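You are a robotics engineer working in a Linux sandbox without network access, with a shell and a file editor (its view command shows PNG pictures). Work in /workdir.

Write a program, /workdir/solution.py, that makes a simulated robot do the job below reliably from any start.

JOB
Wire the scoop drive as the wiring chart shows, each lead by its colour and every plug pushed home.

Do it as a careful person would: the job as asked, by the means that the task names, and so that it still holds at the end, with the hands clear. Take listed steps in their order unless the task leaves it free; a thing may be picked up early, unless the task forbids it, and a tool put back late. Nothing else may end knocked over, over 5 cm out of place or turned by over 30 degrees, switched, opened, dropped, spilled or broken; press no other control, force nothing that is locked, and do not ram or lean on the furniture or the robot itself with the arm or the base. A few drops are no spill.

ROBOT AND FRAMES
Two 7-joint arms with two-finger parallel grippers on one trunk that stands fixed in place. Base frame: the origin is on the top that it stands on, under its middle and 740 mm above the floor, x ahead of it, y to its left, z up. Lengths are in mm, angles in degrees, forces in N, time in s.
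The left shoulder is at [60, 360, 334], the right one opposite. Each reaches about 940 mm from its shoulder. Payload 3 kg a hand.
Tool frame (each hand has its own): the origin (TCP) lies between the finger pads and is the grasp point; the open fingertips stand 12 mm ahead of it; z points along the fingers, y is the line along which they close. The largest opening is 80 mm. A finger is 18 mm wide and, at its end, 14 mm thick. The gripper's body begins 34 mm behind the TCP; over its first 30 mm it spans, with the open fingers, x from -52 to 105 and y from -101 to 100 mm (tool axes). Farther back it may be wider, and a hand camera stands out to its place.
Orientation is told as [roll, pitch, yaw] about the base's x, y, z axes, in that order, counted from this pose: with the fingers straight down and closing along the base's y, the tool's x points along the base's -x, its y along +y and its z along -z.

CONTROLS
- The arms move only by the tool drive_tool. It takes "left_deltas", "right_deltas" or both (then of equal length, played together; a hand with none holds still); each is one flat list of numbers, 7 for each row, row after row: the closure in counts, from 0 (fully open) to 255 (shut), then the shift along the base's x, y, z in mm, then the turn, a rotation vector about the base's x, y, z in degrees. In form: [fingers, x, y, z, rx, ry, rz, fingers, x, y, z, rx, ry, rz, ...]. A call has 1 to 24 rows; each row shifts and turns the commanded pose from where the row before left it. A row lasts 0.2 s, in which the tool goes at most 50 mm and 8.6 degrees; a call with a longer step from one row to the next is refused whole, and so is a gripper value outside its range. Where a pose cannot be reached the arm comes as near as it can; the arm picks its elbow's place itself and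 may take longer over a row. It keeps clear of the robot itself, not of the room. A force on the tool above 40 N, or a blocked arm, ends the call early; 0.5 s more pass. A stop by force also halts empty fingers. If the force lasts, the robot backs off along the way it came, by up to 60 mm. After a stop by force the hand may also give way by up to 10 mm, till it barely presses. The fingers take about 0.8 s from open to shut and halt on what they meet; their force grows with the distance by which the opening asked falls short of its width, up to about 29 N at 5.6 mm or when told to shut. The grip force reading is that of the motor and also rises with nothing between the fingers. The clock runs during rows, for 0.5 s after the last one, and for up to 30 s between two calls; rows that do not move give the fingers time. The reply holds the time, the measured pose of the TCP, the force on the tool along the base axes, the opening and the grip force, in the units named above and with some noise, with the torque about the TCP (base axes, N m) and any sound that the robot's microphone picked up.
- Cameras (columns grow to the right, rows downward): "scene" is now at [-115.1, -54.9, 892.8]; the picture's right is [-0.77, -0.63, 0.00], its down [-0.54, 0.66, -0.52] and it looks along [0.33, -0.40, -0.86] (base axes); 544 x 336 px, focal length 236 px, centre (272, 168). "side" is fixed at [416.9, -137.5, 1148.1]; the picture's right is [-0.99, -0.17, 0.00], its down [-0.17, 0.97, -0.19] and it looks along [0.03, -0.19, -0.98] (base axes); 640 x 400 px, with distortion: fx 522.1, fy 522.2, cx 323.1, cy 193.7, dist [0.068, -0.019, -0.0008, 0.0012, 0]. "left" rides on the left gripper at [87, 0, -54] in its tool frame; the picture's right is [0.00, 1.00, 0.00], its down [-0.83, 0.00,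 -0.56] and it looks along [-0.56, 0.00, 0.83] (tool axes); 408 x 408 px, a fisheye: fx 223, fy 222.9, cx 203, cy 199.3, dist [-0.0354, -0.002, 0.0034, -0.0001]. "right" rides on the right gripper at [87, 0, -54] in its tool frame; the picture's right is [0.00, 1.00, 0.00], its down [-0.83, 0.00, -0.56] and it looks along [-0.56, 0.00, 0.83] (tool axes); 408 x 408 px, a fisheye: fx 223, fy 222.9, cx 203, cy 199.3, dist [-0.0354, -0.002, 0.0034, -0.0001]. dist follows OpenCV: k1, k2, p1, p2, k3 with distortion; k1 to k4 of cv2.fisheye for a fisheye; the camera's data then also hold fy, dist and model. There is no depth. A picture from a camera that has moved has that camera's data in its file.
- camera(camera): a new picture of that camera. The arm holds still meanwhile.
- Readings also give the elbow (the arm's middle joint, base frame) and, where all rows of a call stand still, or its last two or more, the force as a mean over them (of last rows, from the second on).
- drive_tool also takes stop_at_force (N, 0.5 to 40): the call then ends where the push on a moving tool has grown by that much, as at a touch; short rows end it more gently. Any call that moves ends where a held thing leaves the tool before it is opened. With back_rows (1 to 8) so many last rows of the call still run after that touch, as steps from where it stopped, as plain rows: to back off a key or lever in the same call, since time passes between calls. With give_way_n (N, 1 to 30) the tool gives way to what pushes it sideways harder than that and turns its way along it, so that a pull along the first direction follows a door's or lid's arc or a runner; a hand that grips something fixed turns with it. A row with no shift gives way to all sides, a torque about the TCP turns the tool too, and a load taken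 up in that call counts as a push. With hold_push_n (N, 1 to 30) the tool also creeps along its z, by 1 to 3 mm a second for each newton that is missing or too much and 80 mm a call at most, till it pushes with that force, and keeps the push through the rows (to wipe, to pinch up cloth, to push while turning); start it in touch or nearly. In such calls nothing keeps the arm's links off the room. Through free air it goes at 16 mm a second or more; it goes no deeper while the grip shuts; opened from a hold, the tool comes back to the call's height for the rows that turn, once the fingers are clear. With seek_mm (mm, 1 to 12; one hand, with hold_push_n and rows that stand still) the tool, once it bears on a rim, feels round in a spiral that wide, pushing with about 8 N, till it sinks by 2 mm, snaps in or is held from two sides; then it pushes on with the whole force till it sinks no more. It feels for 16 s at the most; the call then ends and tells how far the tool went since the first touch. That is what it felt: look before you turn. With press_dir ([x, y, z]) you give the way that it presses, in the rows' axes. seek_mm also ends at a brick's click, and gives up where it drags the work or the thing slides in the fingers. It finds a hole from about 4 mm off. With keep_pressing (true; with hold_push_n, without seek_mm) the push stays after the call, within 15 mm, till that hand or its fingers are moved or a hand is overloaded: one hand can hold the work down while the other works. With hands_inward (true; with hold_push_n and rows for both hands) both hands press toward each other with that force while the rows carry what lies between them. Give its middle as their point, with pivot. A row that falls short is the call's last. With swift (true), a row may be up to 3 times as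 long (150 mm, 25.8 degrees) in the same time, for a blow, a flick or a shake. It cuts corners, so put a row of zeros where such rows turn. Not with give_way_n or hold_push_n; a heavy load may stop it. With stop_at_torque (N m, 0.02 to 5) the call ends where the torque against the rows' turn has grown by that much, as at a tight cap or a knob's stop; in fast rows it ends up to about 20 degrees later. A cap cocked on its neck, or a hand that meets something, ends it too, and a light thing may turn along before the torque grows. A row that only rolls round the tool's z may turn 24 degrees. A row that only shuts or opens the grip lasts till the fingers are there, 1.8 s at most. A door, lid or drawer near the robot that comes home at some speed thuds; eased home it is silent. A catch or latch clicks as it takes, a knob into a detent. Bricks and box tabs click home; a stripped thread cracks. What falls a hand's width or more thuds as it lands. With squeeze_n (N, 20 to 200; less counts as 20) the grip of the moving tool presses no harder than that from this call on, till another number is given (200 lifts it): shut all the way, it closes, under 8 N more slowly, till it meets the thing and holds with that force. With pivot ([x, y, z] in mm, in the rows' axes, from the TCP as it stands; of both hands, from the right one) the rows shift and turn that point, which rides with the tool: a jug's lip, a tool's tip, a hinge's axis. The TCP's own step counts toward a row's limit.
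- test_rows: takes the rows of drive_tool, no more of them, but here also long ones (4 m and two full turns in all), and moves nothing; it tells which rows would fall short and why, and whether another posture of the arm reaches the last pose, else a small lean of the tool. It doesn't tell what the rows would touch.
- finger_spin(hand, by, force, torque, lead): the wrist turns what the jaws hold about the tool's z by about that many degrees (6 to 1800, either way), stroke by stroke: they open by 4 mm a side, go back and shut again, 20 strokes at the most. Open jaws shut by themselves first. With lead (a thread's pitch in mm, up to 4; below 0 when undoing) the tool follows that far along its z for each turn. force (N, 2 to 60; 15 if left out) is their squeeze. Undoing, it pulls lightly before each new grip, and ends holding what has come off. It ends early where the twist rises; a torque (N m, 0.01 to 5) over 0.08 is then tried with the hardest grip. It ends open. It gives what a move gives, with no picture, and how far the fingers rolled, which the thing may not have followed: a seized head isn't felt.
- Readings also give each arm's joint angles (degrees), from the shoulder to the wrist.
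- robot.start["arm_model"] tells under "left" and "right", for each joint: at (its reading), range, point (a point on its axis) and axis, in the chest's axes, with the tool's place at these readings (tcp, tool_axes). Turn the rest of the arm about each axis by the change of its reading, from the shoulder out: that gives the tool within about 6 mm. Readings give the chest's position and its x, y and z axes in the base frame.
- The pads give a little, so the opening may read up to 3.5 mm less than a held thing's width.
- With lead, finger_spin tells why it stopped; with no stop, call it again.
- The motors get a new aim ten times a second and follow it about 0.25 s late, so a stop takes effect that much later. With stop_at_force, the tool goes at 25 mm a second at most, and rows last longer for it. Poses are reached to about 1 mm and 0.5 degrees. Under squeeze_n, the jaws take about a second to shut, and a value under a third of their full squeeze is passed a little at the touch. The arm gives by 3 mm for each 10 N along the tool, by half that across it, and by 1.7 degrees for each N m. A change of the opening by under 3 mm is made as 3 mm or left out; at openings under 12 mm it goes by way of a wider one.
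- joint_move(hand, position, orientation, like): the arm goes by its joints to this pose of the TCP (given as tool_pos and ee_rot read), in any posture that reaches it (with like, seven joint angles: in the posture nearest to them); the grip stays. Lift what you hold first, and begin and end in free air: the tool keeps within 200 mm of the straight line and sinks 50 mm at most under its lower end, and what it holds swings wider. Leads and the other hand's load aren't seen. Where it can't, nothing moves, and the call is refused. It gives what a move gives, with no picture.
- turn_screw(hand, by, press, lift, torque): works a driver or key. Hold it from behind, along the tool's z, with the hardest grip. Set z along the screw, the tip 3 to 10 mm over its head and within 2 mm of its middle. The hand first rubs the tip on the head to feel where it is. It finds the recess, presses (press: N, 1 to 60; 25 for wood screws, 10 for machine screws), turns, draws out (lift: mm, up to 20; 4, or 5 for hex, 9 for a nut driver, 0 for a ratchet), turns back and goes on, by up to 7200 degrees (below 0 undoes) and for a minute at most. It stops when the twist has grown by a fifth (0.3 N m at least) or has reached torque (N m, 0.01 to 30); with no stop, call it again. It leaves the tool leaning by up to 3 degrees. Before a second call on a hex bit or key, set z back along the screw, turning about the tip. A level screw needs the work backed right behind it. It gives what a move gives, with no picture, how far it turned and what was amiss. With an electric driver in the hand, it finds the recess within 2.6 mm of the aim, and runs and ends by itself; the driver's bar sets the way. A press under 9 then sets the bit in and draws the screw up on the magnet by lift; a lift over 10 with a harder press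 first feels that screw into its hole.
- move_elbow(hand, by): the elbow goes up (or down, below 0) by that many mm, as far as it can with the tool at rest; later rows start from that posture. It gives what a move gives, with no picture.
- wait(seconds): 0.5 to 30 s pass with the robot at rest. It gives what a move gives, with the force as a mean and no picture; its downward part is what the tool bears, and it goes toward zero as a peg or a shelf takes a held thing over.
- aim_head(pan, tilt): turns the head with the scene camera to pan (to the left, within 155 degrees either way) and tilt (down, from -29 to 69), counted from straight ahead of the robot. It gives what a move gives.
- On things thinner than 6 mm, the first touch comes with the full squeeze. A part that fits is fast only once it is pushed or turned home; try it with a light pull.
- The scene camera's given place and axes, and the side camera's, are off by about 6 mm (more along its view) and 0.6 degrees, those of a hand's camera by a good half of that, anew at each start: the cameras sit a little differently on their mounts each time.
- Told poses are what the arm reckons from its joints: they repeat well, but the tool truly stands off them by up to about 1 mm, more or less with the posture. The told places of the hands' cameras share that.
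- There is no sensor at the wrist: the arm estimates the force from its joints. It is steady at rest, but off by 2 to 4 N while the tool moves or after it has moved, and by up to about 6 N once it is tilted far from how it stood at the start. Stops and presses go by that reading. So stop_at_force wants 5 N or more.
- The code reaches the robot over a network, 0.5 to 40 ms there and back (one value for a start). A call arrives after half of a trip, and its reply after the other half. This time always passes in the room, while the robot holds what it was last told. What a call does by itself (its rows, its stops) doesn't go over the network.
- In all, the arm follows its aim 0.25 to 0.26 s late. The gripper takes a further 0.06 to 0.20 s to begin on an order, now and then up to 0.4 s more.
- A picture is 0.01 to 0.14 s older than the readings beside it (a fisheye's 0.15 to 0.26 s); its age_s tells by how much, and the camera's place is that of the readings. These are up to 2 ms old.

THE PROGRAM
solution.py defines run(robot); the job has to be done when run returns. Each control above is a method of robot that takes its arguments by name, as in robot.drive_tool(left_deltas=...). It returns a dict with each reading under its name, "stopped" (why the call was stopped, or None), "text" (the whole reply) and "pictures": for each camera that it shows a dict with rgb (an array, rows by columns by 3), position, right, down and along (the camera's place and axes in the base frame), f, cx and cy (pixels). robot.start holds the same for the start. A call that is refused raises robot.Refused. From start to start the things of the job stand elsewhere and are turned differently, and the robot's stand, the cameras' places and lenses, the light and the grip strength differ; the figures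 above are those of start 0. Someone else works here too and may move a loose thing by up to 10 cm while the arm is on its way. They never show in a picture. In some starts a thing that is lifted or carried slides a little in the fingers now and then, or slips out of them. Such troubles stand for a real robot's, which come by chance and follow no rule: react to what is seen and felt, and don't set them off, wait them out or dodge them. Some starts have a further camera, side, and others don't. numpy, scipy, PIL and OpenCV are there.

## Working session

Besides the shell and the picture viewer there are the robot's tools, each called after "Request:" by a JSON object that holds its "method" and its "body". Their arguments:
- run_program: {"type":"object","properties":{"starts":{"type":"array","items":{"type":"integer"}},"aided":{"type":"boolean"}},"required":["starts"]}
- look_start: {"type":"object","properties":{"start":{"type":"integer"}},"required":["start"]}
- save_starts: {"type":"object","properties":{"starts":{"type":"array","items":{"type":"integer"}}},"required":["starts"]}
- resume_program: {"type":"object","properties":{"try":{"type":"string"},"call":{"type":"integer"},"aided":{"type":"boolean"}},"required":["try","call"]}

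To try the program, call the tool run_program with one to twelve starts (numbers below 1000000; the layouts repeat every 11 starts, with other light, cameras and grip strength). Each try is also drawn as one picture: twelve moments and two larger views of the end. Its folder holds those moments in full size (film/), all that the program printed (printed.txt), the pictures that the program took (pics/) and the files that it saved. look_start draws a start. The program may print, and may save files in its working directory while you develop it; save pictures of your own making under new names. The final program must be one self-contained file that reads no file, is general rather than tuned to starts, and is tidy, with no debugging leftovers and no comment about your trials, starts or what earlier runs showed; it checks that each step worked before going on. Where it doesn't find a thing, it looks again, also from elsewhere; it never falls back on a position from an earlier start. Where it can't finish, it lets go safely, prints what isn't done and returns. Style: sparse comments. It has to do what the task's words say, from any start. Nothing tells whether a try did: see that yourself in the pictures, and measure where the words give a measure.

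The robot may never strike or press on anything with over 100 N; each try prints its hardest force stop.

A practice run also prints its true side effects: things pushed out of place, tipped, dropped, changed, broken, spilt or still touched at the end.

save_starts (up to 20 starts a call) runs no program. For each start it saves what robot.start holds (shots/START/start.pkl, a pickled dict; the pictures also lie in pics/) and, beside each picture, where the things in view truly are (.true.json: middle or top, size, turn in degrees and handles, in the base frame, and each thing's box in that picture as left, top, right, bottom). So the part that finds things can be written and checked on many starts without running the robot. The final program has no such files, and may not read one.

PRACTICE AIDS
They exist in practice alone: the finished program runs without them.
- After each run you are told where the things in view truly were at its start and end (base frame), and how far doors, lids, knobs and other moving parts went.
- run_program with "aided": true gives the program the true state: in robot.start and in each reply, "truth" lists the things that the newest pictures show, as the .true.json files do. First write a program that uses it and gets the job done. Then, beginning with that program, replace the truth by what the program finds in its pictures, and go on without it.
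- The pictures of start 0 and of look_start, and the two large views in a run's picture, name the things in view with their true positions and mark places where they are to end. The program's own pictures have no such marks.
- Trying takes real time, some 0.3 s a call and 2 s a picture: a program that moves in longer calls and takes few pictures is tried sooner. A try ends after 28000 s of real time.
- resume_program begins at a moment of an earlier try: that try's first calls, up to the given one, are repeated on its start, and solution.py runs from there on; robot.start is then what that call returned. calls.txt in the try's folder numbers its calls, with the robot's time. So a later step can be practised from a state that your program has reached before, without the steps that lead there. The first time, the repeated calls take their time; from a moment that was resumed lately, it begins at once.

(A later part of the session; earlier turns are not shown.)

```bash
cd /workdir && cat src/e_plan.py
```

```text
# ---------------------------------------------------------------- choosing moves

# From the middle of one plug to that of the other, and the slack that bows a lead before it pushes.
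LEADS = {"red": (314.0, 15.0), "orange": (314.0, 15.0), "black": (366.0, 60.0),
         "green": (373.0, 60.0), "blue": (457.0, 100.0)}
# A lead that is plugged in at one end swings about a point before the socket, less what its bend takes.
BEND_GAP, BEND_LENGTH, LIFT_LENGTH = 120.0, 87.0, 15.0
# Outline of the gripper's body: ahead of the fingers (away from the camera) and to their left.
HAND_OUTLINE = np.vstack([box((-28, 28), (-101, 101), [0]), box((-105, 52), (-45, 45), [0])])
WRIST_LENGTH, WRIST_NEAREST, WRIST_FARTHEST = 210.0, 285.0, 785.0
OVER_CABLES, OVER_TABLE, UNDER_CABLES = 4.5, 2.0, 0.5
WEST_END, EAST_END, RAKE_WEST, RAKE_EAST = 300.0, 880.0, 270.0, 905.0
POOR_VALUE = -80.0
# Nearer to the modules than this, the gripper's body finds no room to take a plug.
SHADE = 95.0


@dataclass(frozen=True)
class Grip:
    """A plug held by its sides or farther back by its cable, the camera over tail or nose."""
    hand: str
    lean: float
    reverse: bool = False
    back: float = 0.0

    def tool(self, colour, clearance=OVER_CABLES):
        """The tool's pose in the plug's frame, the fingertips that far above its underside."""
        sin, cos = np.sin(np.radians(self.lean)), np.cos(np.radians(self.lean))
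        height = clearance + 12.0 * cos + 9.0 * abs(sin) - PLUG_SIZES[colour][1] / 2
        return Pose(np.array([-1.0 - self.back - 12.0 * sin, 0.0, height]),
                    frame(0.0, self.lean) @ turn("z", 180.0 * self.reverse) @ TOOL_DOWN)


RIGHT, LEFT = Grip("right", 12.0), Grip("left", 8.0, True)
GRIP_COSTS = {RIGHT: 0.0, Grip("right", -16.0, True): 2.0, Grip("right", 22.0): 8.0, LEFT: 25.0,
              Grip("right", 12.0, back=55.0): 30.0, Grip("right", -12.0, True, 55.0): 32.0}
TOW_GRIPS = [Grip(hand, lean, back=55.0) for hand in ("right", "left") for lean in (10.0, -10.0)]


@dataclass(eq=False)
class Socket:
    colour: str
    pos: np.ndarray
    bend: np.ndarray
    twin: "Socket" = None
    filled: bool = False
    doubtful: bool = False
    mendings: int = 0

    @property
    def grip(self):
        """The right arm's own base keeps it from the nearest sockets."""
        return LEFT if span(self.bend - SHOULDERS["right"]) < 240.0 else RIGHT

    @property
    def hold(self):
        """The grip on a plug that stands in this socket: as deep as the modules' tops allow."""
        return self.grip.tool(self.colour, OVER_CABLES if self.grip is LEFT else OVER_TABLE)

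    @property
    def is_far(self):
        return span((self.pos + 2.0 * self.bend) / 3.0 - SHOULDERS["right"]) > WRIST_FARTHEST + 20.0

    @property
    def overshoot(self):
        """How far out of the right arm's ground the other plug would lie if this end went in first."""
        x = self.pos[0] + np.sign(self.twin.pos[0] - self.pos[0]) * (LEADS[self.colour][0] - BEND_LENGTH)
        return max(WEST_END - x, x - EAST_END, 0.0)

    @property
    def is_due(self):
        return self.twin.filled or self.overshoot <= self.twin.overshoot

    def unwound(self, yaw):
        """The plug's bearing, counted so that turning it to 90 leaves no loop in the lead."""
        return wrap(yaw, -20.0 if self.pos[0] > self.twin.pos[0] else 200.0)


def trail(plug, path):
    """Where a plug ends up while its lead's other end goes along a path of (place, length used up).

    Also gives how far the lead was pushed or left slack, which makes the outcome unsure."""
    length, bow = LEADS[plug.colour]
    pos, yaw, pushed = plug.pos, plug.yaw, 0.0
    first_slack = max(length - path[0][1] - span(pos - path[0][0]), 0.0)
    for (start, used), (end, used_then) in zip(path, path[1:]):
        for share in np.linspace(0.1, 1.0, 10):
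            away = pos - (start + share * (end - start))
            slack = length - used - share * (used_then - used) - span(away)
            pull, push = (-slack).clip(0), (slack - max(bow, first_slack)).clip(0)
            pos = pos + (push - pull)[..., None] * heading(bearing(away))
            yaw = yaw + wrap(bearing(away) - yaw) * (1 - np.exp(-pull / 40.0))
            pushed = pushed + push
    return pos, yaw, pushed + 0.5 * (slack - push - 30.0).clip(0)


def rake_stroke(row, plug, goal):
    """From and to which gap the fingers go to push the plug to the gap that is its goal."""
    gap = row.gap(plug.pos)
    way = np.sign(goal - gap)
    extent = abs(plug.pose.axes[:, :2].T @ row.inward) @ [20.0, PLUG_SIZES[plug.colour][0] / 2]
    return max(gap - way * (extent + 18.0), 17.0), goal - way * (extent + 6.0)


@dataclass
class Move:
    value: float
    kind: str
    plug: Plug
    socket: Socket
    spot: np.ndarray
    yaw: float = 0.0
    grip: Grip = None
    other: Plug = None

    def is_like(self, move):
        return self.socket is move.socket and self.grip is move.grip and span(self.plug.pos - move.plug.pos) < 15.0


class Planner:
    """Weighs what can be done with a lead by how easily its plugs can be taken afterwards."""

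    def __init__(self, plan, sockets):
        self.plan, self.row, self.sockets = plan, plan.row, sockets
        xs, gaps = np.meshgrid(np.arange(WEST_END, EAST_END, 12.0), np.arange(120.0, self.row.depth - 55.0, 12.0))
        self.spots = self.row.point(xs.ravel(), gaps.ravel())
        self.ends = {colour: self.find_ends(colour) for colour in dict.fromkeys(s.colour for s in sockets if not s.filled)}
        self.plugs = [plug for ends in self.ends.values() for plug, _ in ends]
        self.shaded = [p for p in self.plugs if RAKE_WEST < p.pos[0] < RAKE_EAST and self.row.gap(p.pos) < SHADE]
        self.pinned = [(plug, colour) for plug in self.plugs for colour in self.ends
                       if colour != plug.colour and plan.lies_over(colour, plug)]

    def margins(self, grip, pos, yaw):
        """How clear the hand is of the modules there, and how far within its reach (mm)."""
        ahead, left, sin = heading(yaw), heading(yaw + 90.0), np.sin(np.radians(grip.lean))
        pos = pos - grip.back * ahead
        corners = np.array([pos + ((-x if grip.reverse else x) - 34.0 * sin) * ahead + y * left
                            for x, y, _ in HAND_OUTLINE])
        stretch = span(pos - WRIST_LENGTH * sin * ahead - SHOULDERS[grip.hand])
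        twist = abs(yaw - self.middle_yaw(grip, pos))
        reach = np.min([stretch - WRIST_NEAREST, WRIST_FARTHEST - stretch, 2.0 * (YAW_RANGE - 6.0 - twist),
                        span(corners - SHOULDERS["right"]).min(0) - 120.0], 0)
        return self.row.gap(corners).min(0) - 5.0, reach

    def fits(self, grip, pos, yaw):
        return np.min(self.margins(grip, pos, yaw), 0) > 0

    def middle_yaw(self, grip, pos):
        """The plug's bearing at which the wrist is in the middle of its range."""
        return bearing(pos - SHOULDERS[grip.hand]) + YAW_LEAD[grip.hand] + 180.0 * grip.reverse

    def litter(self, colour, pos):
        return 100.0 * self.plan.read(self.plan.litter[colour], pos)

    def in_lane(self, colour, pos):
        """Whether a plug there is in the way of one that has to be raked out of the shade."""
        lanes = [abs(pos[..., 0] - p.pos[0]) < 42.0 for p in self.shaded if p.colour != colour]
        return np.any(lanes, 0) & (self.row.gap(pos) < 175.0)

    def spoil(self, colour, pos):
        return self.litter(colour, pos) + 25.0 * self.in_lane(colour, pos) - self.safety(pos)

    def draped(self, colour, start, end):
        """How many plugs of other leads would come to lie under this one if it ran from start to end."""
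        count, run = 0.0, (end - start)[:, :2]
        for plug in self.plugs:
            offset = (plug.pose.place([-15.0, 0.0, 0.0]) - start)[..., :2]
            share = ((offset * run).sum(1) / (span(run) ** 2 + 1.0)).clip(0, 1)
            count += ramp(span(offset - share[:, None] * run), 50.0, 20.0) * (plug.colour != colour)
        return count

    def safety(self, pos):
        """Falls below zero towards the table's edge."""
        room = self.row.depth - self.row.gap(pos)
        return 0.2 * (room - 100.0).clip(None, 0) + (room - 40.0).clip(None, 0)

    def blocks(self, colour, footprint):
        return self.plan.read(self.plan.obstacles[colour], footprint).max() > 0.8

    def prospect(self, socket, pos, yaw):
        """How well a plug for this socket would lie there, 30 at best; the right hand can pass it on."""
        ease = -np.inf
        for grip in {socket.grip, RIGHT}:
            clear, reach = self.margins(grip, pos, socket.unwound(yaw))
            ease = np.maximum(ease, np.minimum(clear.clip(-15.0, 30.0), reach) - 30.0 * (grip is not socket.grip))
        return ease - self.spoil(socket.colour, pos)

    def tethered_yaw(self, socket, pos):
        """The bearing that a plug takes there while its lead's other end is in this socket."""
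        outward = self.row.yaw - 180.0
        return outward + 1.5 * wrap(bearing(pos - socket.pos + 30.0 * self.row.inward) - outward)

    def tethered_spots(self, socket):
        """The worth of each spot, and the bearing there, for a plug whose lead is in the twin socket."""
        yaws = self.tethered_yaw(socket.twin, self.spots)
        strain = span(self.spots - socket.twin.bend) - LEADS[socket.colour][0] + BEND_LENGTH
        value = self.prospect(socket, self.spots, yaws) - (-strain - 25.0).clip(0)
        return np.where(strain < 8.0, value, -np.inf), yaws

    def find_ends(self, colour):
        """The lead's plugs that lie in view, each with the socket on its own side."""
        free = [s for s in self.sockets if s.colour == colour and not s.filled]
        plugs = sorted(self.plan.plugs(colour, len(free)), key=lambda p: p.pos[0])
        if len(plugs) == 1 and len(free) == 2 and abs(plugs[0].yaw) < 90.0:
            free = free[1:]
        return list(zip(plugs, free))

    def insertion(self, plug, socket, other):
        """Plug this end in, by way of the spot that tows the other end to the best place."""
        yaw = socket.unwound(plug.yaw)
        if not socket.is_due or not self.fits(socket.grip, plug.pos, yaw):
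            return None
        crossed = max(self.litter(plug.colour, plug.pos) - 3.0, 0.0)
        if socket.twin.filled:
            return Move(30.0 - crossed, "insert", plug, socket, plug.pos, yaw, socket.grip)
        spots = np.vstack([plug.pos, self.spots])
        yaws = np.clip(socket.unwound(bearing(spots - other.pos)), min(yaw, 90.0), max(yaw, 90.0))
        stops = [socket.twin, socket] if socket.is_far else [socket]
        pos, _, unsure = trail(other, [(plug.pos, LIFT_LENGTH), (spots, LIFT_LENGTH),
                                       *((stop.bend, BEND_LENGTH) for stop in stops)])
        turned = self.tethered_yaw(socket, pos)
        value = self.prospect(socket.twin, pos, turned) - 0.4 * unsure - crossed
        value -= 0.02 * (span(spots - plug.pos) + span(spots - stops[0].bend) - span(plug.pos - stops[0].bend))
        value[1:][self.margins(socket.grip, spots, yaws)[1][1:] < 15.0] = -np.inf
        best = np.argmax(value)
        return Move(value[best], "insert", plug, socket, spots[best], yaws[best], socket.grip,
                    Plug(plug.colour, lying(plug.colour, pos[best], turned[best])))

    def relocation(self, plug, socket, other, grip, needless):
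        """Lay this plug where it, or the one that it tows, is easier to take."""
        spots, yaw = self.spots, wrap(plug.yaw, self.middle_yaw(grip, plug.pos))
        if not self.fits(grip, plug.pos, yaw):
            return None
        if socket.twin.filled:
            (value, yaws), pos = self.tethered_spots(socket), socket.twin.bend
            value -= needless
        else:
            pos, turned, unsure = trail(other, [(plug.pos, 0.0), (spots, 0.0)])
            yaws = bearing(spots - pos)
            towed = self.prospect(socket.twin, pos, turned) - self.spoil(plug.colour, spots)
            laid = self.prospect(socket, spots, yaws) + self.safety(pos) - 10.0 - needless
            value = np.maximum(towed if socket.twin.is_due else -np.inf, laid if socket.is_due else -np.inf)
            value -= 0.5 * unsure
        yaws = wrap(yaws, yaw)
        value[~self.fits(grip, spots, yaws) | (span(spots - plug.pos) < 25.0)] = -np.inf
        value -= 0.02 * span(spots - plug.pos)
        value -= (40.0 if self.pins(plug.colour) else 8.0) * self.draped(plug.colour, pos, spots)
        best = np.argmax(value)
        return Move(value[best] - 20.0 - GRIP_COSTS[grip], "relocate", plug, socket, spots[best], yaws[best], grip)

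    def resting_place(self, socket, other=None):
        """Spot and bearing for a plug that would not go in, such that its lead stays on the table."""
        colour = socket.colour
        if socket.twin.filled:
            value, yaws = self.tethered_spots(socket)
        else:
            if other is None:
                yaw = bearing(socket.twin.pos - socket.pos)
                other = Plug(colour, lying(colour, socket.bend + (LEADS[colour][0] - BEND_LENGTH) * heading(yaw), yaw))
            pos, _, unsure = trail(other, [(socket.bend, BEND_LENGTH), (self.spots, 0.0)])
            yaws = bearing(self.spots - pos)
            value = self.prospect(socket, self.spots, yaws) + 2.0 * self.safety(pos) - 0.2 * unsure
        yaws = socket.unwound(yaws)
        best = np.argmax(np.where(self.fits(socket.grip, self.spots, yaws), value, -np.inf))
        return self.spots[best], yaws[best]

    def is_hemmed(self, plug, grip):
        """Whether another lead's plug lies where the fingers would come down."""
        beside = (6.0 if grip.back else PLUG_SIZES[plug.colour][0] / 2) + np.arange(3.0, 22.0, 3.0)
        return self.blocks(plug.colour, plug.pose.place(box(np.arange(-10.0, 9.0, 3.0) - grip.back, [*beside, *-beside], [0])))

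    def picks(self, plug, socket, other, grips=GRIP_COSTS):
        """The best of each kind of move that begins by taking this plug."""
        colour, moves = plug.colour, [self.insertion(plug, socket, other)]
        ready = self.fits(socket.grip, plug.pos, socket.unwound(plug.yaw)) and not self.is_hemmed(plug, socket.grip)
        needless = 45.0 * (ready and not self.in_lane(colour, plug.pos))
        for grip in grips:
            yaw = self.plan.cable(plug, grip.back)[1] if grip.back else plug.yaw
            moves.append(self.relocation(Plug(colour, lying(colour, plug.pos, yaw)), socket, other, grip, needless))
        moves = [move for move in moves if move and move.value > -np.inf]
        for move in moves:
            held = move.plug.pose.place([-move.grip.back, 0.0, 0.0])
            move.value -= (1.5 if move.grip.back else 0.5) * self.litter(colour, held)
            move.value -= 100.0 * self.is_hemmed(move.plug, move.grip) + 40.0 * any(p is plug for p, _ in self.pinned)
        return moves

    def in_loop(self, x, gap):
        """Whether that spot is within the loop of a lead that is plugged in at both ends."""
        return gap < 160.0 and any(s.filled and s.twin.filled and s.pos[0] - 25.0 < x < s.twin.pos[0] + 25.0
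                                   and s.pos[0] < s.twin.pos[0] for s in self.sockets)

    def rakings(self, plug, socket, other):
        """Push the plug square to the row, out of the modules' shade or the other leads' way."""
        gap, x = self.row.gap(plug.pos), plug.pos[0]
        beside = min((abs(s.pos[0] - x) for s in self.sockets if s.filled), default=np.inf)
        if not RAKE_WEST < x < RAKE_EAST or not 22.0 < gap < self.row.depth or (gap < 70.0 and beside < 45.0):
            return []
        moves = []
        for goal in np.arange(120.0, self.row.depth - 70.0, 12.0):
            spot, start = self.row.point(x, goal), rake_stroke(self.row, plug, goal)[0]
            outward = np.sign(goal - gap)
            if abs(goal - gap) < 20.0 or (goal > 135.0 and outward > 0 and self.in_loop(x, start)):
                continue
            then = self.picks(Plug(plug.colour, lying(plug.colour, spot, plug.yaw)), socket, other, list(GRIP_COSTS)[:2])
            landing = self.row.point(x + np.arange(-18.0, 19.0, 3.0)[:, None], start + np.arange(-9.0, 10.0, 3.0))
            lane = self.row.point(x + np.arange(-24.0, 25.0, 6.0)[:, None], np.arange(gap, goal, 4.0 * outward))
            cost = 15.0 + 0.15 * abs(goal - gap) + 0.4 * self.litter(plug.colour, lane[4]).max()
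            cost += (20.0 if gap < SHADE else 100.0) * self.blocks(plug.colour, lane)
            cost += 100.0 * (self.blocks(plug.colour, landing) or self.in_loop(x, start))
            if then:
                moves.append(Move(max(move.value for move in then) - cost, "rake", plug, socket, spot))
        return sorted(moves, key=lambda move: -move.value)[:1]

    def towings(self, colour):
        """For a lead with no plug to be had: drag it into the open by its cable."""
        points, bearings = self.plan.strands(colour)
        free = [s for s in self.sockets if s.colour == colour and not s.filled]
        twin, moves = free[0].twin, []
        anchor = twin.pos if twin.filled else self.spots.mean(0)
        for grip, flip in product(TOW_GRIPS, (0.0, 180.0) if len(points) else ()):
            lost = max([plug.pos for plug, _ in self.ends[colour]] or points, key=lambda p: span(p - anchor))
            yaws = wrap(bearings + flip, self.middle_yaw(grip, points))
            ahead = grip.back * heading(yaws)
            cost = np.where(self.fits(grip, points + ahead, yaws), 1.5 * self.litter(colour, points), np.inf)
            k = np.argmin(cost + 0.1 * span(points - lost))
            used = LEADS[colour][0] - span(points[k] - lost) - (15.0 if self.ends[colour] else 60.0)
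            pos, turned, _ = trail(Plug(colour, lying(colour, lost, bearing(lost - points[k]))),
                                   [(points[k], used), (self.spots, used)])
            value = np.max([self.prospect(s, pos, turned) for s in free], 0) - 0.02 * span(self.spots - points[k])
            taut = twin.filled & (span(self.spots - twin.bend) > span(points[k] - twin.bend))
            value[taut | ~self.fits(grip, self.spots + ahead[k], yaws[k]) | (span(self.spots - points[k]) < 40.0)] = -np.inf
            best = np.argmax(value)
            haste = 0.0 if points[k, 0] < RAKE_WEST else POOR_VALUE - 30.0
            moves.append(Move(value[best] - cost[k] + haste, "relocate", Plug(colour, lying(colour, points[k] + ahead[k], yaws[k])),
                              free[0], self.spots[best] + ahead[k], yaws[k], grip))
        return [move for move in moves if move.value > -np.inf]

    def pins(self, colour):
        """Whether this lead lies on a plug whose turn comes before its own."""
        turns = sorted(self.ends, key=lambda name: not any(s.filled for s in self.sockets if s.colour == name))
        return any(over == colour and turns.index(plug.colour) < turns.index(colour) for plug, over in self.pinned)

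    def is_urgent(self, move):
        return move.kind == "relocate" and (move.grip in TOW_GRIPS or self.pins(move.plug.colour))

    def buried(self, move):
        """How many plugs by the modules would be shut in by the lead that this move plugs in."""
        west, east = sorted((move.socket.pos[0], move.socket.twin.pos[0]))
        return sum(west - 45.0 < p.pos[0] < east + 45.0 for p in self.shaded
                   if move.kind == "insert" and p.colour != move.plug.colour)

    def makes_room(self, move):
        before, after = self.in_lane(move.plug.colour, np.array([move.plug.pos, move.spot]))
        return move.kind == "relocate" and move.value > -25.0 and before and not after

    def frees(self, move):
        return move.kind == "rake" and any(plug is move.plug for plug in self.shaded)

    def moves(self, colour):
        ends = self.ends[colour]
        moves = []
        for plug, socket in ends:
            unseen = lying(colour, plug.pose.place([-LEADS[colour][0], 0.0, 0.0]), plug.yaw + 180.0)
            other = next((p for p, _ in ends if p is not plug), Plug(colour, unseen))
            moves += self.picks(plug, socket, other) + self.rakings(plug, socket, other)
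        return moves
```

```bash
cd /workdir && cat src/f_job.py
```

```text
# ---------------------------------------------------------------- the job

SURVEY, TRAVEL, CARRY = 240.0, 110.0, 75.0
LEFT_HOME, LEFT_GATE = tool([450, 150, 480], 0), tool([300, -60, 420], -60)
RIGHT_WAY_OUT = tool([450, -450, 330], 0), tool([210, -730, 380], -68), tool([-170, -688, 400], -125)
# The round neck behind the body can be held with the hand rolled, which lengthens the reach.
NECK_AXES = frame(0.0, 10.0, -18.0) @ TOOL_DOWN
NECK_GRIP = Pose(np.array([-24.0, 0.0, 0.0]) - 6.0 * NECK_AXES[:, 2], NECK_AXES)
# A plug that rests in a socket's mouth sags, and a push tips the hand, by these angles.
SAG, WRIST_GIVE = 4.5, {"left": 2.5, "right": 1.5}
ARM_GIVE = 0.2  # mm per newton
MOST_MOVES = 50


class Setback(Exception):
    """A step did not work; the leads are looked at again."""


class Job:
    def __init__(self, robot):
        self.left, self.right = Arm(robot, "left"), Arm(robot, "right")
        self.arm = self.right
        self.row, self.planner, self.sockets = None, None, []
        self.in_hand, self.way_back = None, None
        self.detours, self.setbacks = Counter(), []

    # ---- arms

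    def go(self, *poses, **options):
        if not self.arm.move(*poses, **options):
            raise Setback(self.arm.reply["stopped"] or "the arm fell short")

    def rise(self, z=TRAVEL):
        if self.arm.pose.pos[2] < z - 2.0:
            self.arm.move(self.arm.pose.at_height(z))

    def lower(self, pose, tolerance):
        """Go down gently. The force reading jumps when the elbow swings, so a stop is tried again."""
        for _ in range(3):
            height = self.arm.pose.pos[2]
            self.arm.move(pose, stop_at_force=12)
            if self.arm.is_at(pose, tolerance):
                return
            if height - self.arm.pose.pos[2] < 2.0:
                break
        self.arm.move(self.arm.pose.shifted(10.0 * UP))
        raise Setback("something is in the fingers' way")

    def view_from(self, pose, **options):
        self.rise()
        self.arm.move(pose, rest=2, **options)
        return self.arm.look()

    def calibrate_camera(self, pose):
        self.rise()
        self.arm.move(pose)
        views = []
        for opening in (80.0, 23.0):
            self.arm.move(rest=6, opening=opening)
            views.append(self.arm.look())
        return calibrate(views)

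    def use(self, hand):
        """Only one arm works at a time; the other waits out of its way."""
        if hand == self.arm.name:
            return
        if hand == "left":
            self.rise(SURVEY)
            self.right.move(RIGHT_WAY_OUT[0])
            for pose in RIGHT_WAY_OUT[1:]:
                self.right.jump(pose) or self.right.move(pose)
            self.arm = self.left
            self.left.move(LEFT_GATE, tool(self.row.point(300, 110, SURVEY), -90, -10))
            if not self.left.mount.any():
                self.calibrate_camera(tool(self.row.point(330, 120, 70), -90, -10))
        else:
            self.rise()
            self.left.move(tool(self.row.point(300, 60, 350), -60), LEFT_GATE, LEFT_HOME)
            self.left.straighten()
            self.arm = self.right
            for pose in RIGHT_WAY_OUT[1::-1]:
                self.right.jump(pose) or self.right.move(pose)

    # ---- looking

    def study(self):
        """Find the row of modules and its sockets, and read the chart."""
        self.left.move(self.left.pose.at_height(440), LEFT_HOME)
        for shift in (0.0, 30.0, -25.0):
            high = [self.view_from(tool([x + shift, -330, SURVEY], 90, -10, roll), opening=80.0)
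                    for x, roll in ((780, 5), (550, 0), (380, 20))]
            row = find_row(high)
            low = [self.view_from(tool(row.point(x + shift, 70, 100), 90, 25, roll))
                   for x, roll in ((380, 20), (460, 0), (620, 0), (780, 0))]
            chart = read_chart(self.view_from(tool(row.point(500 + shift, 120, 270 - shift), 90, 38)), row)
            self.right.mount[:] = 0.0
            places = find_sockets(high + low, row, self.calibrate_camera(tool(row.point(600 + shift, 170, 70), 90, -10)))
            LOG("STUDY", row, chart, places if places is None else places[:, [0, 2]].T, self.right.mount)
            if chart and places is not None:
                break
        else:
            return False
        row.depth = table_depth(high, row)
        self.row = row
        for colour, terminals in sorted(chart.items(), key=lambda item: item[1]):
            west, east = (Socket(colour, places[k], places[k] - BEND_GAP * row.inward) for k in terminals)
            west.twin, east.twin = east, west
            self.sockets += [west, east]
        return True

    def survey(self, effort):
        """Map the table; with more effort from lower down, then with the left hand too."""
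        views = []
        if effort >= 2:
            self.use("left")
            views += [self.view_from(tool(self.row.point(x, 100, 220), -90, -10), opening=0.0) for x in (330, 230)]
        self.use("right")
        stations = ((740, SURVEY, 5), (430, SURVEY, 10)) if effort == 0 else \
            ((820, 170, -12), (680, 170, 0), (540, 170, 0), (400, 170, 20))
        for x, z, roll in stations:
            views.append(self.view_from(tool(self.row.point(x, 170, z), 90, -10, roll), opening=0.0))
            if z == SURVEY:
                self.arm.straighten()
        self.planner = Planner(Plan(views, self.row), self.sockets)

    def popped(self):
        return "pop" in self.left.heard | self.right.heard

    def inspect(self):
        """Look at every socket; gives those whose plug is in but may not be home, and how far it stands out."""
        row, popped = self.row, self.popped()
        self.left.heard.clear()
        self.right.heard.clear()
        self.use("right")
        views = [self.view_from(tool(row.point(x, 60, TRAVEL), 90, 5, roll), opening=80.0)
                 for x, roll in ((380, 20), (460, 0), (620, 0), (780, 0))]
        shorts = {}
        for socket in self.sockets:
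            near = sorted(views, key=lambda v: (not v.shows(socket.pos), span(v.place - socket.pos)))[:2]
            home = Pose(socket.pos - BODY_HALF * row.inward, frame(row.yaw))
            plug = fit_plug(near, socket.colour, home, IN_SOCKET, (1.5, 1.0, 0.4))
            empty = any(sight_socket(view, row, *socket.pos[::2]) is not None for view in near)
            LOG("  seen", socket.colour, "%.1f %.2f" % (row.gap(plug.pos) - BODY_HALF, plug.score), empty)
            if plug.score > (0.2 if socket.filled else 0.3):
                shorts[socket] = row.gap(plug.pos) - BODY_HALF
            elif socket.filled and (empty or popped):
                socket.filled, socket.twin.doubtful = False, True
        usual = np.median([0.0, *shorts.values()])
        for socket, short in shorts.items():
            socket.doubtful |= not socket.filled or (short - usual > 4.5 and not socket.mendings)
        if popped and not any(s.doubtful for s in self.sockets):
            for socket in sorted(shorts, key=shorts.get)[-2:]:
                socket.doubtful = True
        for socket in self.sockets:
            socket.doubtful &= socket.filled or socket in shorts
        LOG("INSPECT", popped, [(s.colour[:3], int(s.filled), round(shorts.get(s, -99) - usual)) for s in self.sockets])
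        return {s: max(shorts.get(s, usual) - usual, 0.0) for s in self.sockets if s.doubtful and s.mendings < 3}

    # ---- handling

    def look_closely(self, plug, hold, back):
        """Find the plug, or its cable that far behind it, again from just above."""
        self.go((plug.pose @ hold).at_height(TRAVEL), opening=PLUG_SIZES[plug.colour][0] + 18.0, rest=2)
        view = self.arm.look()
        if back:
            seen = fit_cable(view, plug.colour, plug.pose.shifted(-back * heading(plug.yaw)))
            seen.pose = seen.pose.shifted(back * heading(seen.yaw))
        else:
            seen = fit_plug([view], plug.colour, plug.pose, steps=(1.5, 1.5, 0.6, 0.25))
        LOG("CLOSE", seen.pos - plug.pos, "%.0f %.2f lit %.1f" % (wrap(seen.yaw - plug.yaw), seen.score, self.planner.litter(plug.colour, plug.pos)), TRUTH(view, seen))
        if seen.score < 0.33:
            raise Setback("the plug is not where it was")
        return seen

    def pick(self, plug, grip):
        self.use(grip.hand)
        self.rise()
        colour, width = plug.colour, PLUG_SIZES[plug.colour][0]
        if grip.back:
            hold, opening, closed = grip.tool(colour, UNDER_CABLES), 20.0, (3.0, 4.0)
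        else:
            bare = grip is not LEFT and self.planner.litter(colour, plug.pos) < 1.5
            hold, opening, closed = grip.tool(colour, OVER_TABLE if bare else OVER_CABLES), width + 8.0, (width - 1.0, 1.5)
        plug = self.look_closely(plug, hold, grip.back)
        self.go((plug.pose @ hold).shifted(22.0 * UP), opening=opening)
        self.lower(plug.pose @ hold, 3.0)
        self.close_on(*closed)
        self.in_hand, self.way_back = hold.inverse(), (colour, plug.pos, plug.yaw)

    def close_on(self, width, tolerance):
        self.arm.move(rest=5, opening=0.0)
        if abs(self.arm.opening - width) > tolerance:
            self.in_hand = None
            raise Setback("the fingers did not close on the plug")

    def holding(self, pose):
        """The tool's pose that brings the held plug to this one."""
        return pose @ self.in_hand.inverse()

    def carry(self, *poses, step=25.0, **options):
        opening = self.arm.opening
        arrived = self.arm.move(*poses, step=step, **options)
        if self.arm.opening < opening - 4.5:
            self.in_hand = None
            raise Setback("the plug slipped out")
        if not arrived:
            raise Setback(self.arm.reply["stopped"] or "the arm fell short")

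    def release(self):
        """Open just enough for a plug, but wide for a cable, which clings to the fingers."""
        opening = self.arm.opening
        self.arm.move(rest=3 if opening > 5.0 else 6, opening=min(opening + 9.0, 80.0) if opening > 5.0 else 50.0)
        self.in_hand = None

    def lay_down(self, colour, spot, yaw):
        rest = self.holding(lying(colour, spot, yaw))
        self.carry(self.arm.pose.at_height(max(CARRY, self.arm.pose.pos[2])), rest.at_height(CARRY),
                   rest.shifted(16.0 * UP))
        self.arm.move(rest.shifted(1.5 * UP), stop_at_force=10)
        self.release()
        self.rise()

    def relocate(self, move):
        self.pick(move.plug, move.grip)
        self.lay_down(move.plug.colour, move.spot, move.yaw)

    def rake(self, move):
        """Push the plug over the table with the fingertips."""
        self.use("right")
        row, x = self.row, move.plug.pos[0]
        start, end = rake_stroke(row, move.plug, row.gap(move.spot))
        roll = np.interp(x, (330.0, 420.0, 820.0, 900.0), (14.0, 0.0, 0.0, -18.0))
        opening = 10.0 if abs(roll) < 5.0 else 0.0
        tips = box((-9, 9), (-14 - opening / 2, 14 + opening / 2), [12])

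        def fingers_at(gap):
            pose = tool(row.point(x, gap), 90, np.interp(gap, (44.0, 88.0), (26.0, 10.0)), roll)
            return pose.at_height(2.0 - pose.place(tips)[:, 2].min())

        self.rise()
        self.go(fingers_at(start).at_height(TRAVEL), fingers_at(start).shifted(25.0 * UP), opening=opening)
        self.lower(fingers_at(start), 6.0)
        self.go(*(fingers_at(g) for g in np.linspace(start, end, 2 + int(abs(end - start) / 9.0))[1:]))
        self.arm.move(fingers_at(end + 6.0 * np.sign(start - end)).shifted(20.0 * UP))
        self.arm.move(rest=2, opening=30.0)

    # ---- plugging in

    def seat(self, socket, short=0.0, roll=0.0, pitch=0.0):
        """The tool's pose with the held plug that far short of home."""
        axes = frame(self.row.yaw, pitch, roll)
        return self.holding(Pose(socket.pos - (BODY_HALF + short) * axes[:, 0], axes))

    def short_of_home(self):
        return self.row.gap((self.arm.pose @ self.in_hand).pos) - BODY_HALF

    def way_along(self, socket, choices):
        """The path along the faces and then down for the first (short, roll, pitch) in reach, and its angles."""
        aside = np.clip(450.0 - socket.pos[0], -130.0, 130.0) * heading(self.row.yaw - 90)
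        for short, *angles in choices:
            near = self.seat(socket, short, *angles)
            path = near.shifted(aside).at_height(TRAVEL), near.at_height(TRAVEL), near.shifted(20.0 * UP), near
            if self.arm.reaches(*path):
                return path, angles
        raise Setback("the socket is out of reach")

    def approach(self, socket):
        """Bring the nose before the socket; gives the plug's roll and pitch there."""
        nose, angles = PLUG_SIZES[socket.colour][2], (0.0, WRIST_GIVE[socket.grip.hand])
        path = self.seat(socket, 80.0).at_height(CARRY), self.seat(socket, nose + 16.0, *angles)
        if socket.grip is LEFT and not self.arm.reaches(*path):
            path, angles = self.way_along(socket, [(nose + 14, *angles), (nose + 7, *angles), (nose + 6, 12, 1),
                                                   (nose + 5, 20, 0), (nose + 4, 20, 0), (nose + 4, 26, 0)])
        self.carry(*path[:-1])
        self.carry(path[-1], step=12.0, rest=1)
        LOG("ANGLES" if angles[0] else "angles", angles)
        return angles

    def push(self, force, **options):
        """Push the held plug straight at the socket; tells whether it snapped in."""
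        reply = self.arm.drive(self.arm.still(10), hold_push_n=force, press_dir=self.row.inward.tolist(), **options)
        LOG("PUSH", force, options.get("seek_mm"), "%.1f" % self.short_of_home(), notes(reply)[:110])
        if not options and not reply["stopped"]:
            self.arm.move(self.arm.pose.shifted(-ARM_GIVE * force * self.row.inward))
        return "snap" in sounds(reply)

    def back_out(self, socket, room=4.0):
        way = self.short_of_home() - PLUG_SIZES[socket.colour][2] - room
        clear = self.arm.pose.shifted(way * self.row.inward)
        self.arm.move(clear, step=6.0)
        self.carry(clear, step=6.0)

    def regrip(self, socket, roll):
        """Let go of a plug that sticks askew in the socket's mouth, take it again as it sags, and level it."""
        short = max(self.short_of_home() + 1.0, 5.0)
        self.arm.move(rest=4, opening=self.arm.opening + 5.0)
        self.in_hand = socket.hold.inverse()
        self.arm.move(self.seat(socket, short, roll, SAG))
        self.close_on(PLUG_SIZES[socket.colour][0], 3.0)
        self.arm.move(self.seat(socket, short + 0.5, roll), rest=2)

    def square_up(self, roll, pitch):
        """A hand that the search has turned aside wedges the plug just short of home."""
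        held = self.arm.pose @ self.in_hand
        if abs(wrap(bearing(held.axes[:, 0]) - self.row.yaw)) > 1.2:
            self.arm.move(self.holding(Pose(held.pos, frame(self.row.yaw, pitch, roll))))
            self.push(24.0)

    def feel_in(self, socket, roll, pitch):
        nose = PLUG_SIZES[socket.colour][2]
        for search in (4, 8):
            self.carry(self.seat(socket, nose + 3.0, roll, pitch), step=12.0)
            if self.push(26.0, seek_mm=search):
                return self.square_up(roll, pitch)
            if self.arm.reply["stopped"] and self.short_of_home() < nose - 3.5:
                self.regrip(socket, roll)
                if self.push(30.0):
                    return
            self.back_out(socket)
        raise Setback("the plug did not click home")

    def peck_in(self, socket, aim):
        """Try straight thrusts round the aim: a plug that is held by its neck turns if it is dragged."""
        nose = PLUG_SIZES[socket.colour][2]
        for across, up in ((0, 0), (1.5, 0), (-1.5, 0), (0, 1.8), (0, -1.8), (2, 1.8), (-2, 1.8), (2, -1.8), (-2, -1.8)):
            offset = aim - socket.pos + across * heading(self.row.yaw - 90) + up * UP
            self.carry(self.seat(socket, nose + 4.0).shifted(offset), step=8.0, rest=1)
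            self.arm.move(self.seat(socket, nose - 6.0).shifted(offset), step=2.0, stop_at_force=7)
            LOG("PECK", self.arm.pose.pos - self.seat(socket).pos)
            if self.short_of_home() < nose - 1.0 and self.push(24.0):
                return
            self.back_out(socket)
        raise Setback("the plug did not click home")

    def take_by_neck(self, socket):
        """For a socket at the end of the reach: rest the plug in its twin, grip anew and bring it over."""
        arm, row, rest, nose = self.arm, self.row, socket.twin, PLUG_SIZES[socket.colour][2]
        if rest.filled:
            raise Setback("the socket is out of reach")
        self.approach(rest)
        self.carry(self.seat(rest, nose + 3.0), step=12.0)
        self.push(8.0, seek_mm=4)
        resting = Pose((arm.pose @ self.in_hand).pos, frame(row.yaw))
        if self.short_of_home() > nose - 5.0:
            raise Setback("the plug did not go in")
        arm.move(rest=4, opening=arm.opening + 13.0)
        self.in_hand = None
        self.go(arm.pose.shifted(-21.0 * row.inward), resting @ NECK_GRIP, step=10.0)
        self.close_on(6.5, 2.5)
        self.in_hand = NECK_GRIP.inverse()
        self.back_out(rest, room=26.0)
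        aim = socket.pos + resting.pos + row.gap(resting.pos) * row.inward - rest.pos
        first = sight_socket(arm.look(), row, *rest.pos[::2], bare=0.0)
        self.carry(self.seat(rest, 70.0).at_height(CARRY), self.seat(socket, 70.0).at_height(CARRY),
                   self.seat(socket, nose + 26.0), rest=2)
        second = sight_socket(arm.look(), row, *socket.pos[::2], bare=0.0)
        if first is not None and second is not None:
            aim += (second - socket.pos) - (first - rest.pos)
        LOG("NECK", resting.pos, first, second, aim)
        return aim

    def leave_seated(self, socket):
        socket.filled, socket.doubtful = True, False
        self.release()
        self.arm.move(self.arm.pose.shifted(30.0 * UP - 10.0 * self.row.inward))

    def is_in_reach(self, socket):
        """Whether the held plug can be brought home, if need be after a change of the arm's posture."""
        path = self.seat(socket, 80.0).at_height(CARRY), self.seat(socket, -3.0)
        if self.arm.reaches(*path):
            return True
        self.carry(self.seat(socket.twin, 90.0).at_height(TRAVEL))
        self.arm.straighten()
        return self.arm.reaches(*path)

    def insert(self, move):
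        socket, colour = move.socket, move.socket.colour
        self.pick(move.plug, move.grip)
        self.carry(self.arm.pose.at_height(CARRY), self.holding(lying(colour, move.spot, move.yaw)).at_height(CARRY))
        self.way_back = (colour, *self.planner.resting_place(socket, move.other))
        if socket.grip is LEFT or self.is_in_reach(socket):
            self.feel_in(socket, *self.approach(socket))
        else:
            self.peck_in(socket, self.take_by_neck(socket))
        self.leave_seated(socket)

    def reseat(self, socket, short):
        """Take hold of a plug that stands in its socket and push it home, drawing it first if need be."""
        colour, width = socket.colour, PLUG_SIZES[socket.colour][0]
        hold = NECK_GRIP if socket.is_far else socket.hold
        self.use(socket.grip.hand)
        self.rise()
        self.in_hand = hold.inverse()
        try:
            path, angles = self.way_along(socket, [(short, roll, 0) for roll in (0, 12, 20, 26)])
        finally:
            self.in_hand = None
        self.go(*path[:-1], opening=width + 14.0)
        self.lower(path[-1], 3.0)
        self.close_on(*((6.5, 2.5) if socket.is_far else (width, 4.0)))
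        self.in_hand = hold.inverse()
        self.way_back = (colour, *self.planner.resting_place(socket))
        if not self.push(28.0) and not (socket.filled and socket.is_far):
            socket.filled = False
            self.back_out(socket)
            self.peck_in(socket, socket.pos) if socket.is_far else self.feel_in(socket, *angles)
        self.leave_seated(socket)

    # ---- the whole

    def let_go(self):
        """After a setback: lay down what is still held and get clear."""
        try:
            if self.in_hand is not None:
                if self.row.gap(self.arm.pose.pos) < 35.0 and self.arm.pose.pos[2] < CARRY - 5.0:
                    self.arm.move(self.arm.pose.shifted(-15.0 * self.row.inward), step=6.0)
                self.rise()
                self.lay_down(*self.way_back)
        except Setback as why:
            LOG("SETBACK in let_go", why)
        if self.arm.pose.pos[2] < TRAVEL - 2.0 or self.in_hand is not None:
            self.release()
        self.rise()

    def worth_trying(self, moves):
        for move in moves:
            tries = sum(move.is_like(failed) for failed in self.setbacks)
            move.value += 10.0 * self.detours[move.plug.colour] * (move.kind == "insert") - 40.0 * tries
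            if tries < 3:
                yield move

    def choose(self):
        """Shut no plug in; free what is stuck; finish a lead that is begun; make room; else take the next."""
        planner, options = self.planner, []
        for order, colour in enumerate(planner.ends):
            moves = list(self.worth_trying(planner.moves(colour))) or list(self.worth_trying(planner.towings(colour)))
            LOG("  ", colour, [(m.kind[:3], m.plug.pos[0].round().item(), round(m.value)) for m in moves])
            for place, move in enumerate(sorted(moves, key=lambda move: -move.value)):
                urgent = planner.is_urgent(move) and self.detours[colour] < 4
                if place == 0 or urgent or planner.makes_room(move) or planner.frees(move):
                    rank = (self.detours[colour] // 6 + (move.value < POOR_VALUE), planner.buried(move), not urgent,
                            not move.socket.twin.filled, not planner.makes_room(move), order, place)
                    options.append((rank, move))
        return min(options)[1] if options else None

    def attempt(self, action, *arguments):
        try:
            action(*arguments)
        except Setback as why:
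            LOG("SETBACK", why, self.arm.pose.pos, self.arm.opening, self.arm.joints.round())
            self.let_go()
            return False
        return True

    def mend(self):
        """Check the sockets and push home what stands out, till nothing more is found."""
        while doubtful := self.inspect():
            for socket, short in doubtful.items():
                LOG("RESEAT", socket.colour, socket.pos[0].round(), short)
                socket.mendings += 1
                self.attempt(self.reseat, socket, short)
                self.arm.heard.clear()

    def wire(self):
        effort = 0
        for _ in range(MOST_MOVES):
            if effort or self.popped() or all(s.filled for s in self.sockets):
                self.mend()
                if all(s.filled for s in self.sockets):
                    return
            self.survey(effort)
            move = self.choose()
            if move is None:
                effort += 1
                if effort > 2:
                    return
                continue
            effort, colour = 0, move.plug.colour
            LOG("MOVE", move.kind, colour, "(%.0f,%.0f,%.0f)" % (move.plug.pos[0], self.row.gap(move.plug.pos), move.plug.yaw), move.grip and move.grip.hand + "R" * move.grip.reverse + "F" * (move.grip.lean > 20) + "C" * (move.grip.back > 0), "s%.0f via (%.0f,%.0f,%.0f) v%.0f" % (move.socket.pos[0], move.spot[0], self.row.gap(move.spot), move.yaw, move.value), move.other and "-> (%.0f,%.0f,%.0f)" % (move.other.pos[0], self.row.gap(move.other.pos), move.other.yaw))
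            done = self.attempt(getattr(self, move.kind), move)
            self.detours[colour] = 0 if done and move.kind == "insert" else self.detours[colour] + 1
            if not done:
                self.setbacks.append(move)
        self.mend()


def run(robot):
    job = Job(robot)
    if not job.study():
        print("Not done: the sockets or the wiring chart could not be made out.")
        return
    job.wire()
    job.use("right")
    job.rise(SURVEY)
    missing = [s.colour for s in job.sockets if s.doubtful or not s.filled]
    LOG("END", missing, notes(job.arm.reply))
    if missing:
        print("Not done: plugs that are not home:", ", ".join(missing))
```

```bash
cd /workdir; cat el.py; cat el2.py; cat lg.sh; cat ed.py
```

```text
import glob,re,sys,pickle,json,numpy as np
from kin0 import Kin
np.set_printoptions(precision=0,suppress=True,linewidth=200)
st=pickle.load(open('shots/0/start.pkl','rb'));K=Kin(st,'left')
for f in glob.glob('shots/0/**/*scene*.true.json',recursive=True):
    T=json.load(open(f));T=T if isinstance(T,list) else T['things']
    print([t for t in T if 'chart' in t['name']])
for r in sys.argv[1:]:
    o=[]
    for l in open(r+'/log.txt'):
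        if not l.startswith('left '): continue
        a=re.findall(r'\[([-\d., ]+)\]',l[l.index('}'):]);q=np.array(a[3].split(),float)
        p,R,P,A=K.fk(q);e,w=P[3],P[5]
        pts=np.vstack([np.linspace(P[1],e,20),np.linspace(e,w,20)])
        top=np.array([[x,70-50*(int(r.split('start')[1])%11==2),275] for x in np.arange(300,680,10.)])
        d=np.linalg.norm(pts[:,None]-top,axis=2).min()
        o.append((d,p,e,q,'blocked' in l))
    o.sort(key=lambda x:x[0])
    for x in o[:1]+[x for x in o if x[4]]: print(r[5:],'%.0f'%x[0],*x[1:])
import glob,re,sys,pickle,json,numpy as np
from kin0 import Kin
np.set_printoptions(precision=0,suppress=True,linewidth=200)
st=pickle.load(open('shots/0/start.pkl','rb'));K=Kin(st,'left')
for r in sys.argv[1:]:
    o=[];lay=int(r.split('start')[1])%11
    for l in open(r+'/log.txt'):
        if not l.startswith('left '): continue
        a=re.findall(r'\[([-\d., ]+)\]',l[l.index('}'):]);q=np.array(a[3].split(),float)
        p,R,P,A=K.fk(q);w=P[5]
        z=A[4]*np.sign(A[4]@(w-P[3]));y=A[5];x=np.cross(y,z)
        c={1:(512,37,1),2:(490,-16,0),3:(518,38,0)}.get(lay,(490,34,0))
        if 'blocked' in l and len([1 for t in o if t[-1]]): c=(472,43,9)
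        u=np.array([np.cos(np.radians(c[2])),np.sin(np.radians(c[2])),0])
        top=np.array([c[0],c[1]-14,279.])+np.arange(-210,210,5.)[:,None]*u
        L=(top-w)@np.array([x,y,z]).T
        d=np.hypot(L[:,0],L[:,1])+np.abs(L[:,2]-L[:,2].clip(-384,0));k=d.argmin()
        e=top-P[3];de=np.linalg.norm(e-(e@A[3]).clip(-60,60)[:,None]*A[3],axis=1)
        o.append((min(d[k],de.min()),'fore %.0f'%d[k],L[k],'elbow %.0f'%de.min(),p,q,'blocked' in l))
    b=[x for x in o if x[-1]];o.sort(key=lambda x:x[0])
    for x in o[:1]+b: print(r[5:],*x[1:])
#!/bin/bash
# compact log: one line per move
python - "$@" <<'P'
import sys,re
for r in sys.argv[1:]:
    print('==',r);out=[]
    for l in open(r+'/log.txt'):
        l=l.strip('\n')
        if not re.match('[A-Z]',l) or l.startswith('STUDY'): continue
        l=re.sub(r'\[\s+','[',re.sub(r'\s+',' ',l)).replace("'","").replace(' None','')
        if l.startswith('CLOSE'):
            m=re.match(r'CLOSE \[.*?\] \S+ (\S+) lit (\S+)(.*)',l);t=re.search(r'true (\[.*?\]) yaw (\S+) tilt (\S+)',m[3])
            bad=t and (max(abs(float(v)) for v in t[1][1:-1].split())>2 or abs(float(t[2]))>4 or abs(float(t[3])-90)>3)
            out[-1]+=' |c %s L%s'%(m[1],m[2])+(' !'+t[0] if bad else '')
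        elif l.startswith('PUSH'):
            m=l.split();out[-1]+=' |p'+('%s'%m[3] if m[3][0] in '-0123456789' else m[2])+('+' if 'snap' in l else ' NO')
        elif l.startswith('PECK'): out[-1]+=' |k'
        elif l.startswith('NECK'): out[-1]+=' |neck'+(' nosight' if l.count('[')<4 else '')
        elif l.startswith('INSPECT'): out.append(re.sub(r'\((\w+), (\d), (-?\d+)\),?',r'\2:\3',l))
        else: out.append(l.replace('MOVE ','').replace('right ','')[:150])
    print('\n'.join(out))
P
class Ed:
    def __init__(s,p): s.p='/workdir/src/'+p; s.s=open(s.p).read()
    def __call__(s,a,b):
        assert s.s.count(a)==1,(s.s.count(a),a)
        s.s=s.s.replace(a,b); open(s.p,'w').write(s.s)
```

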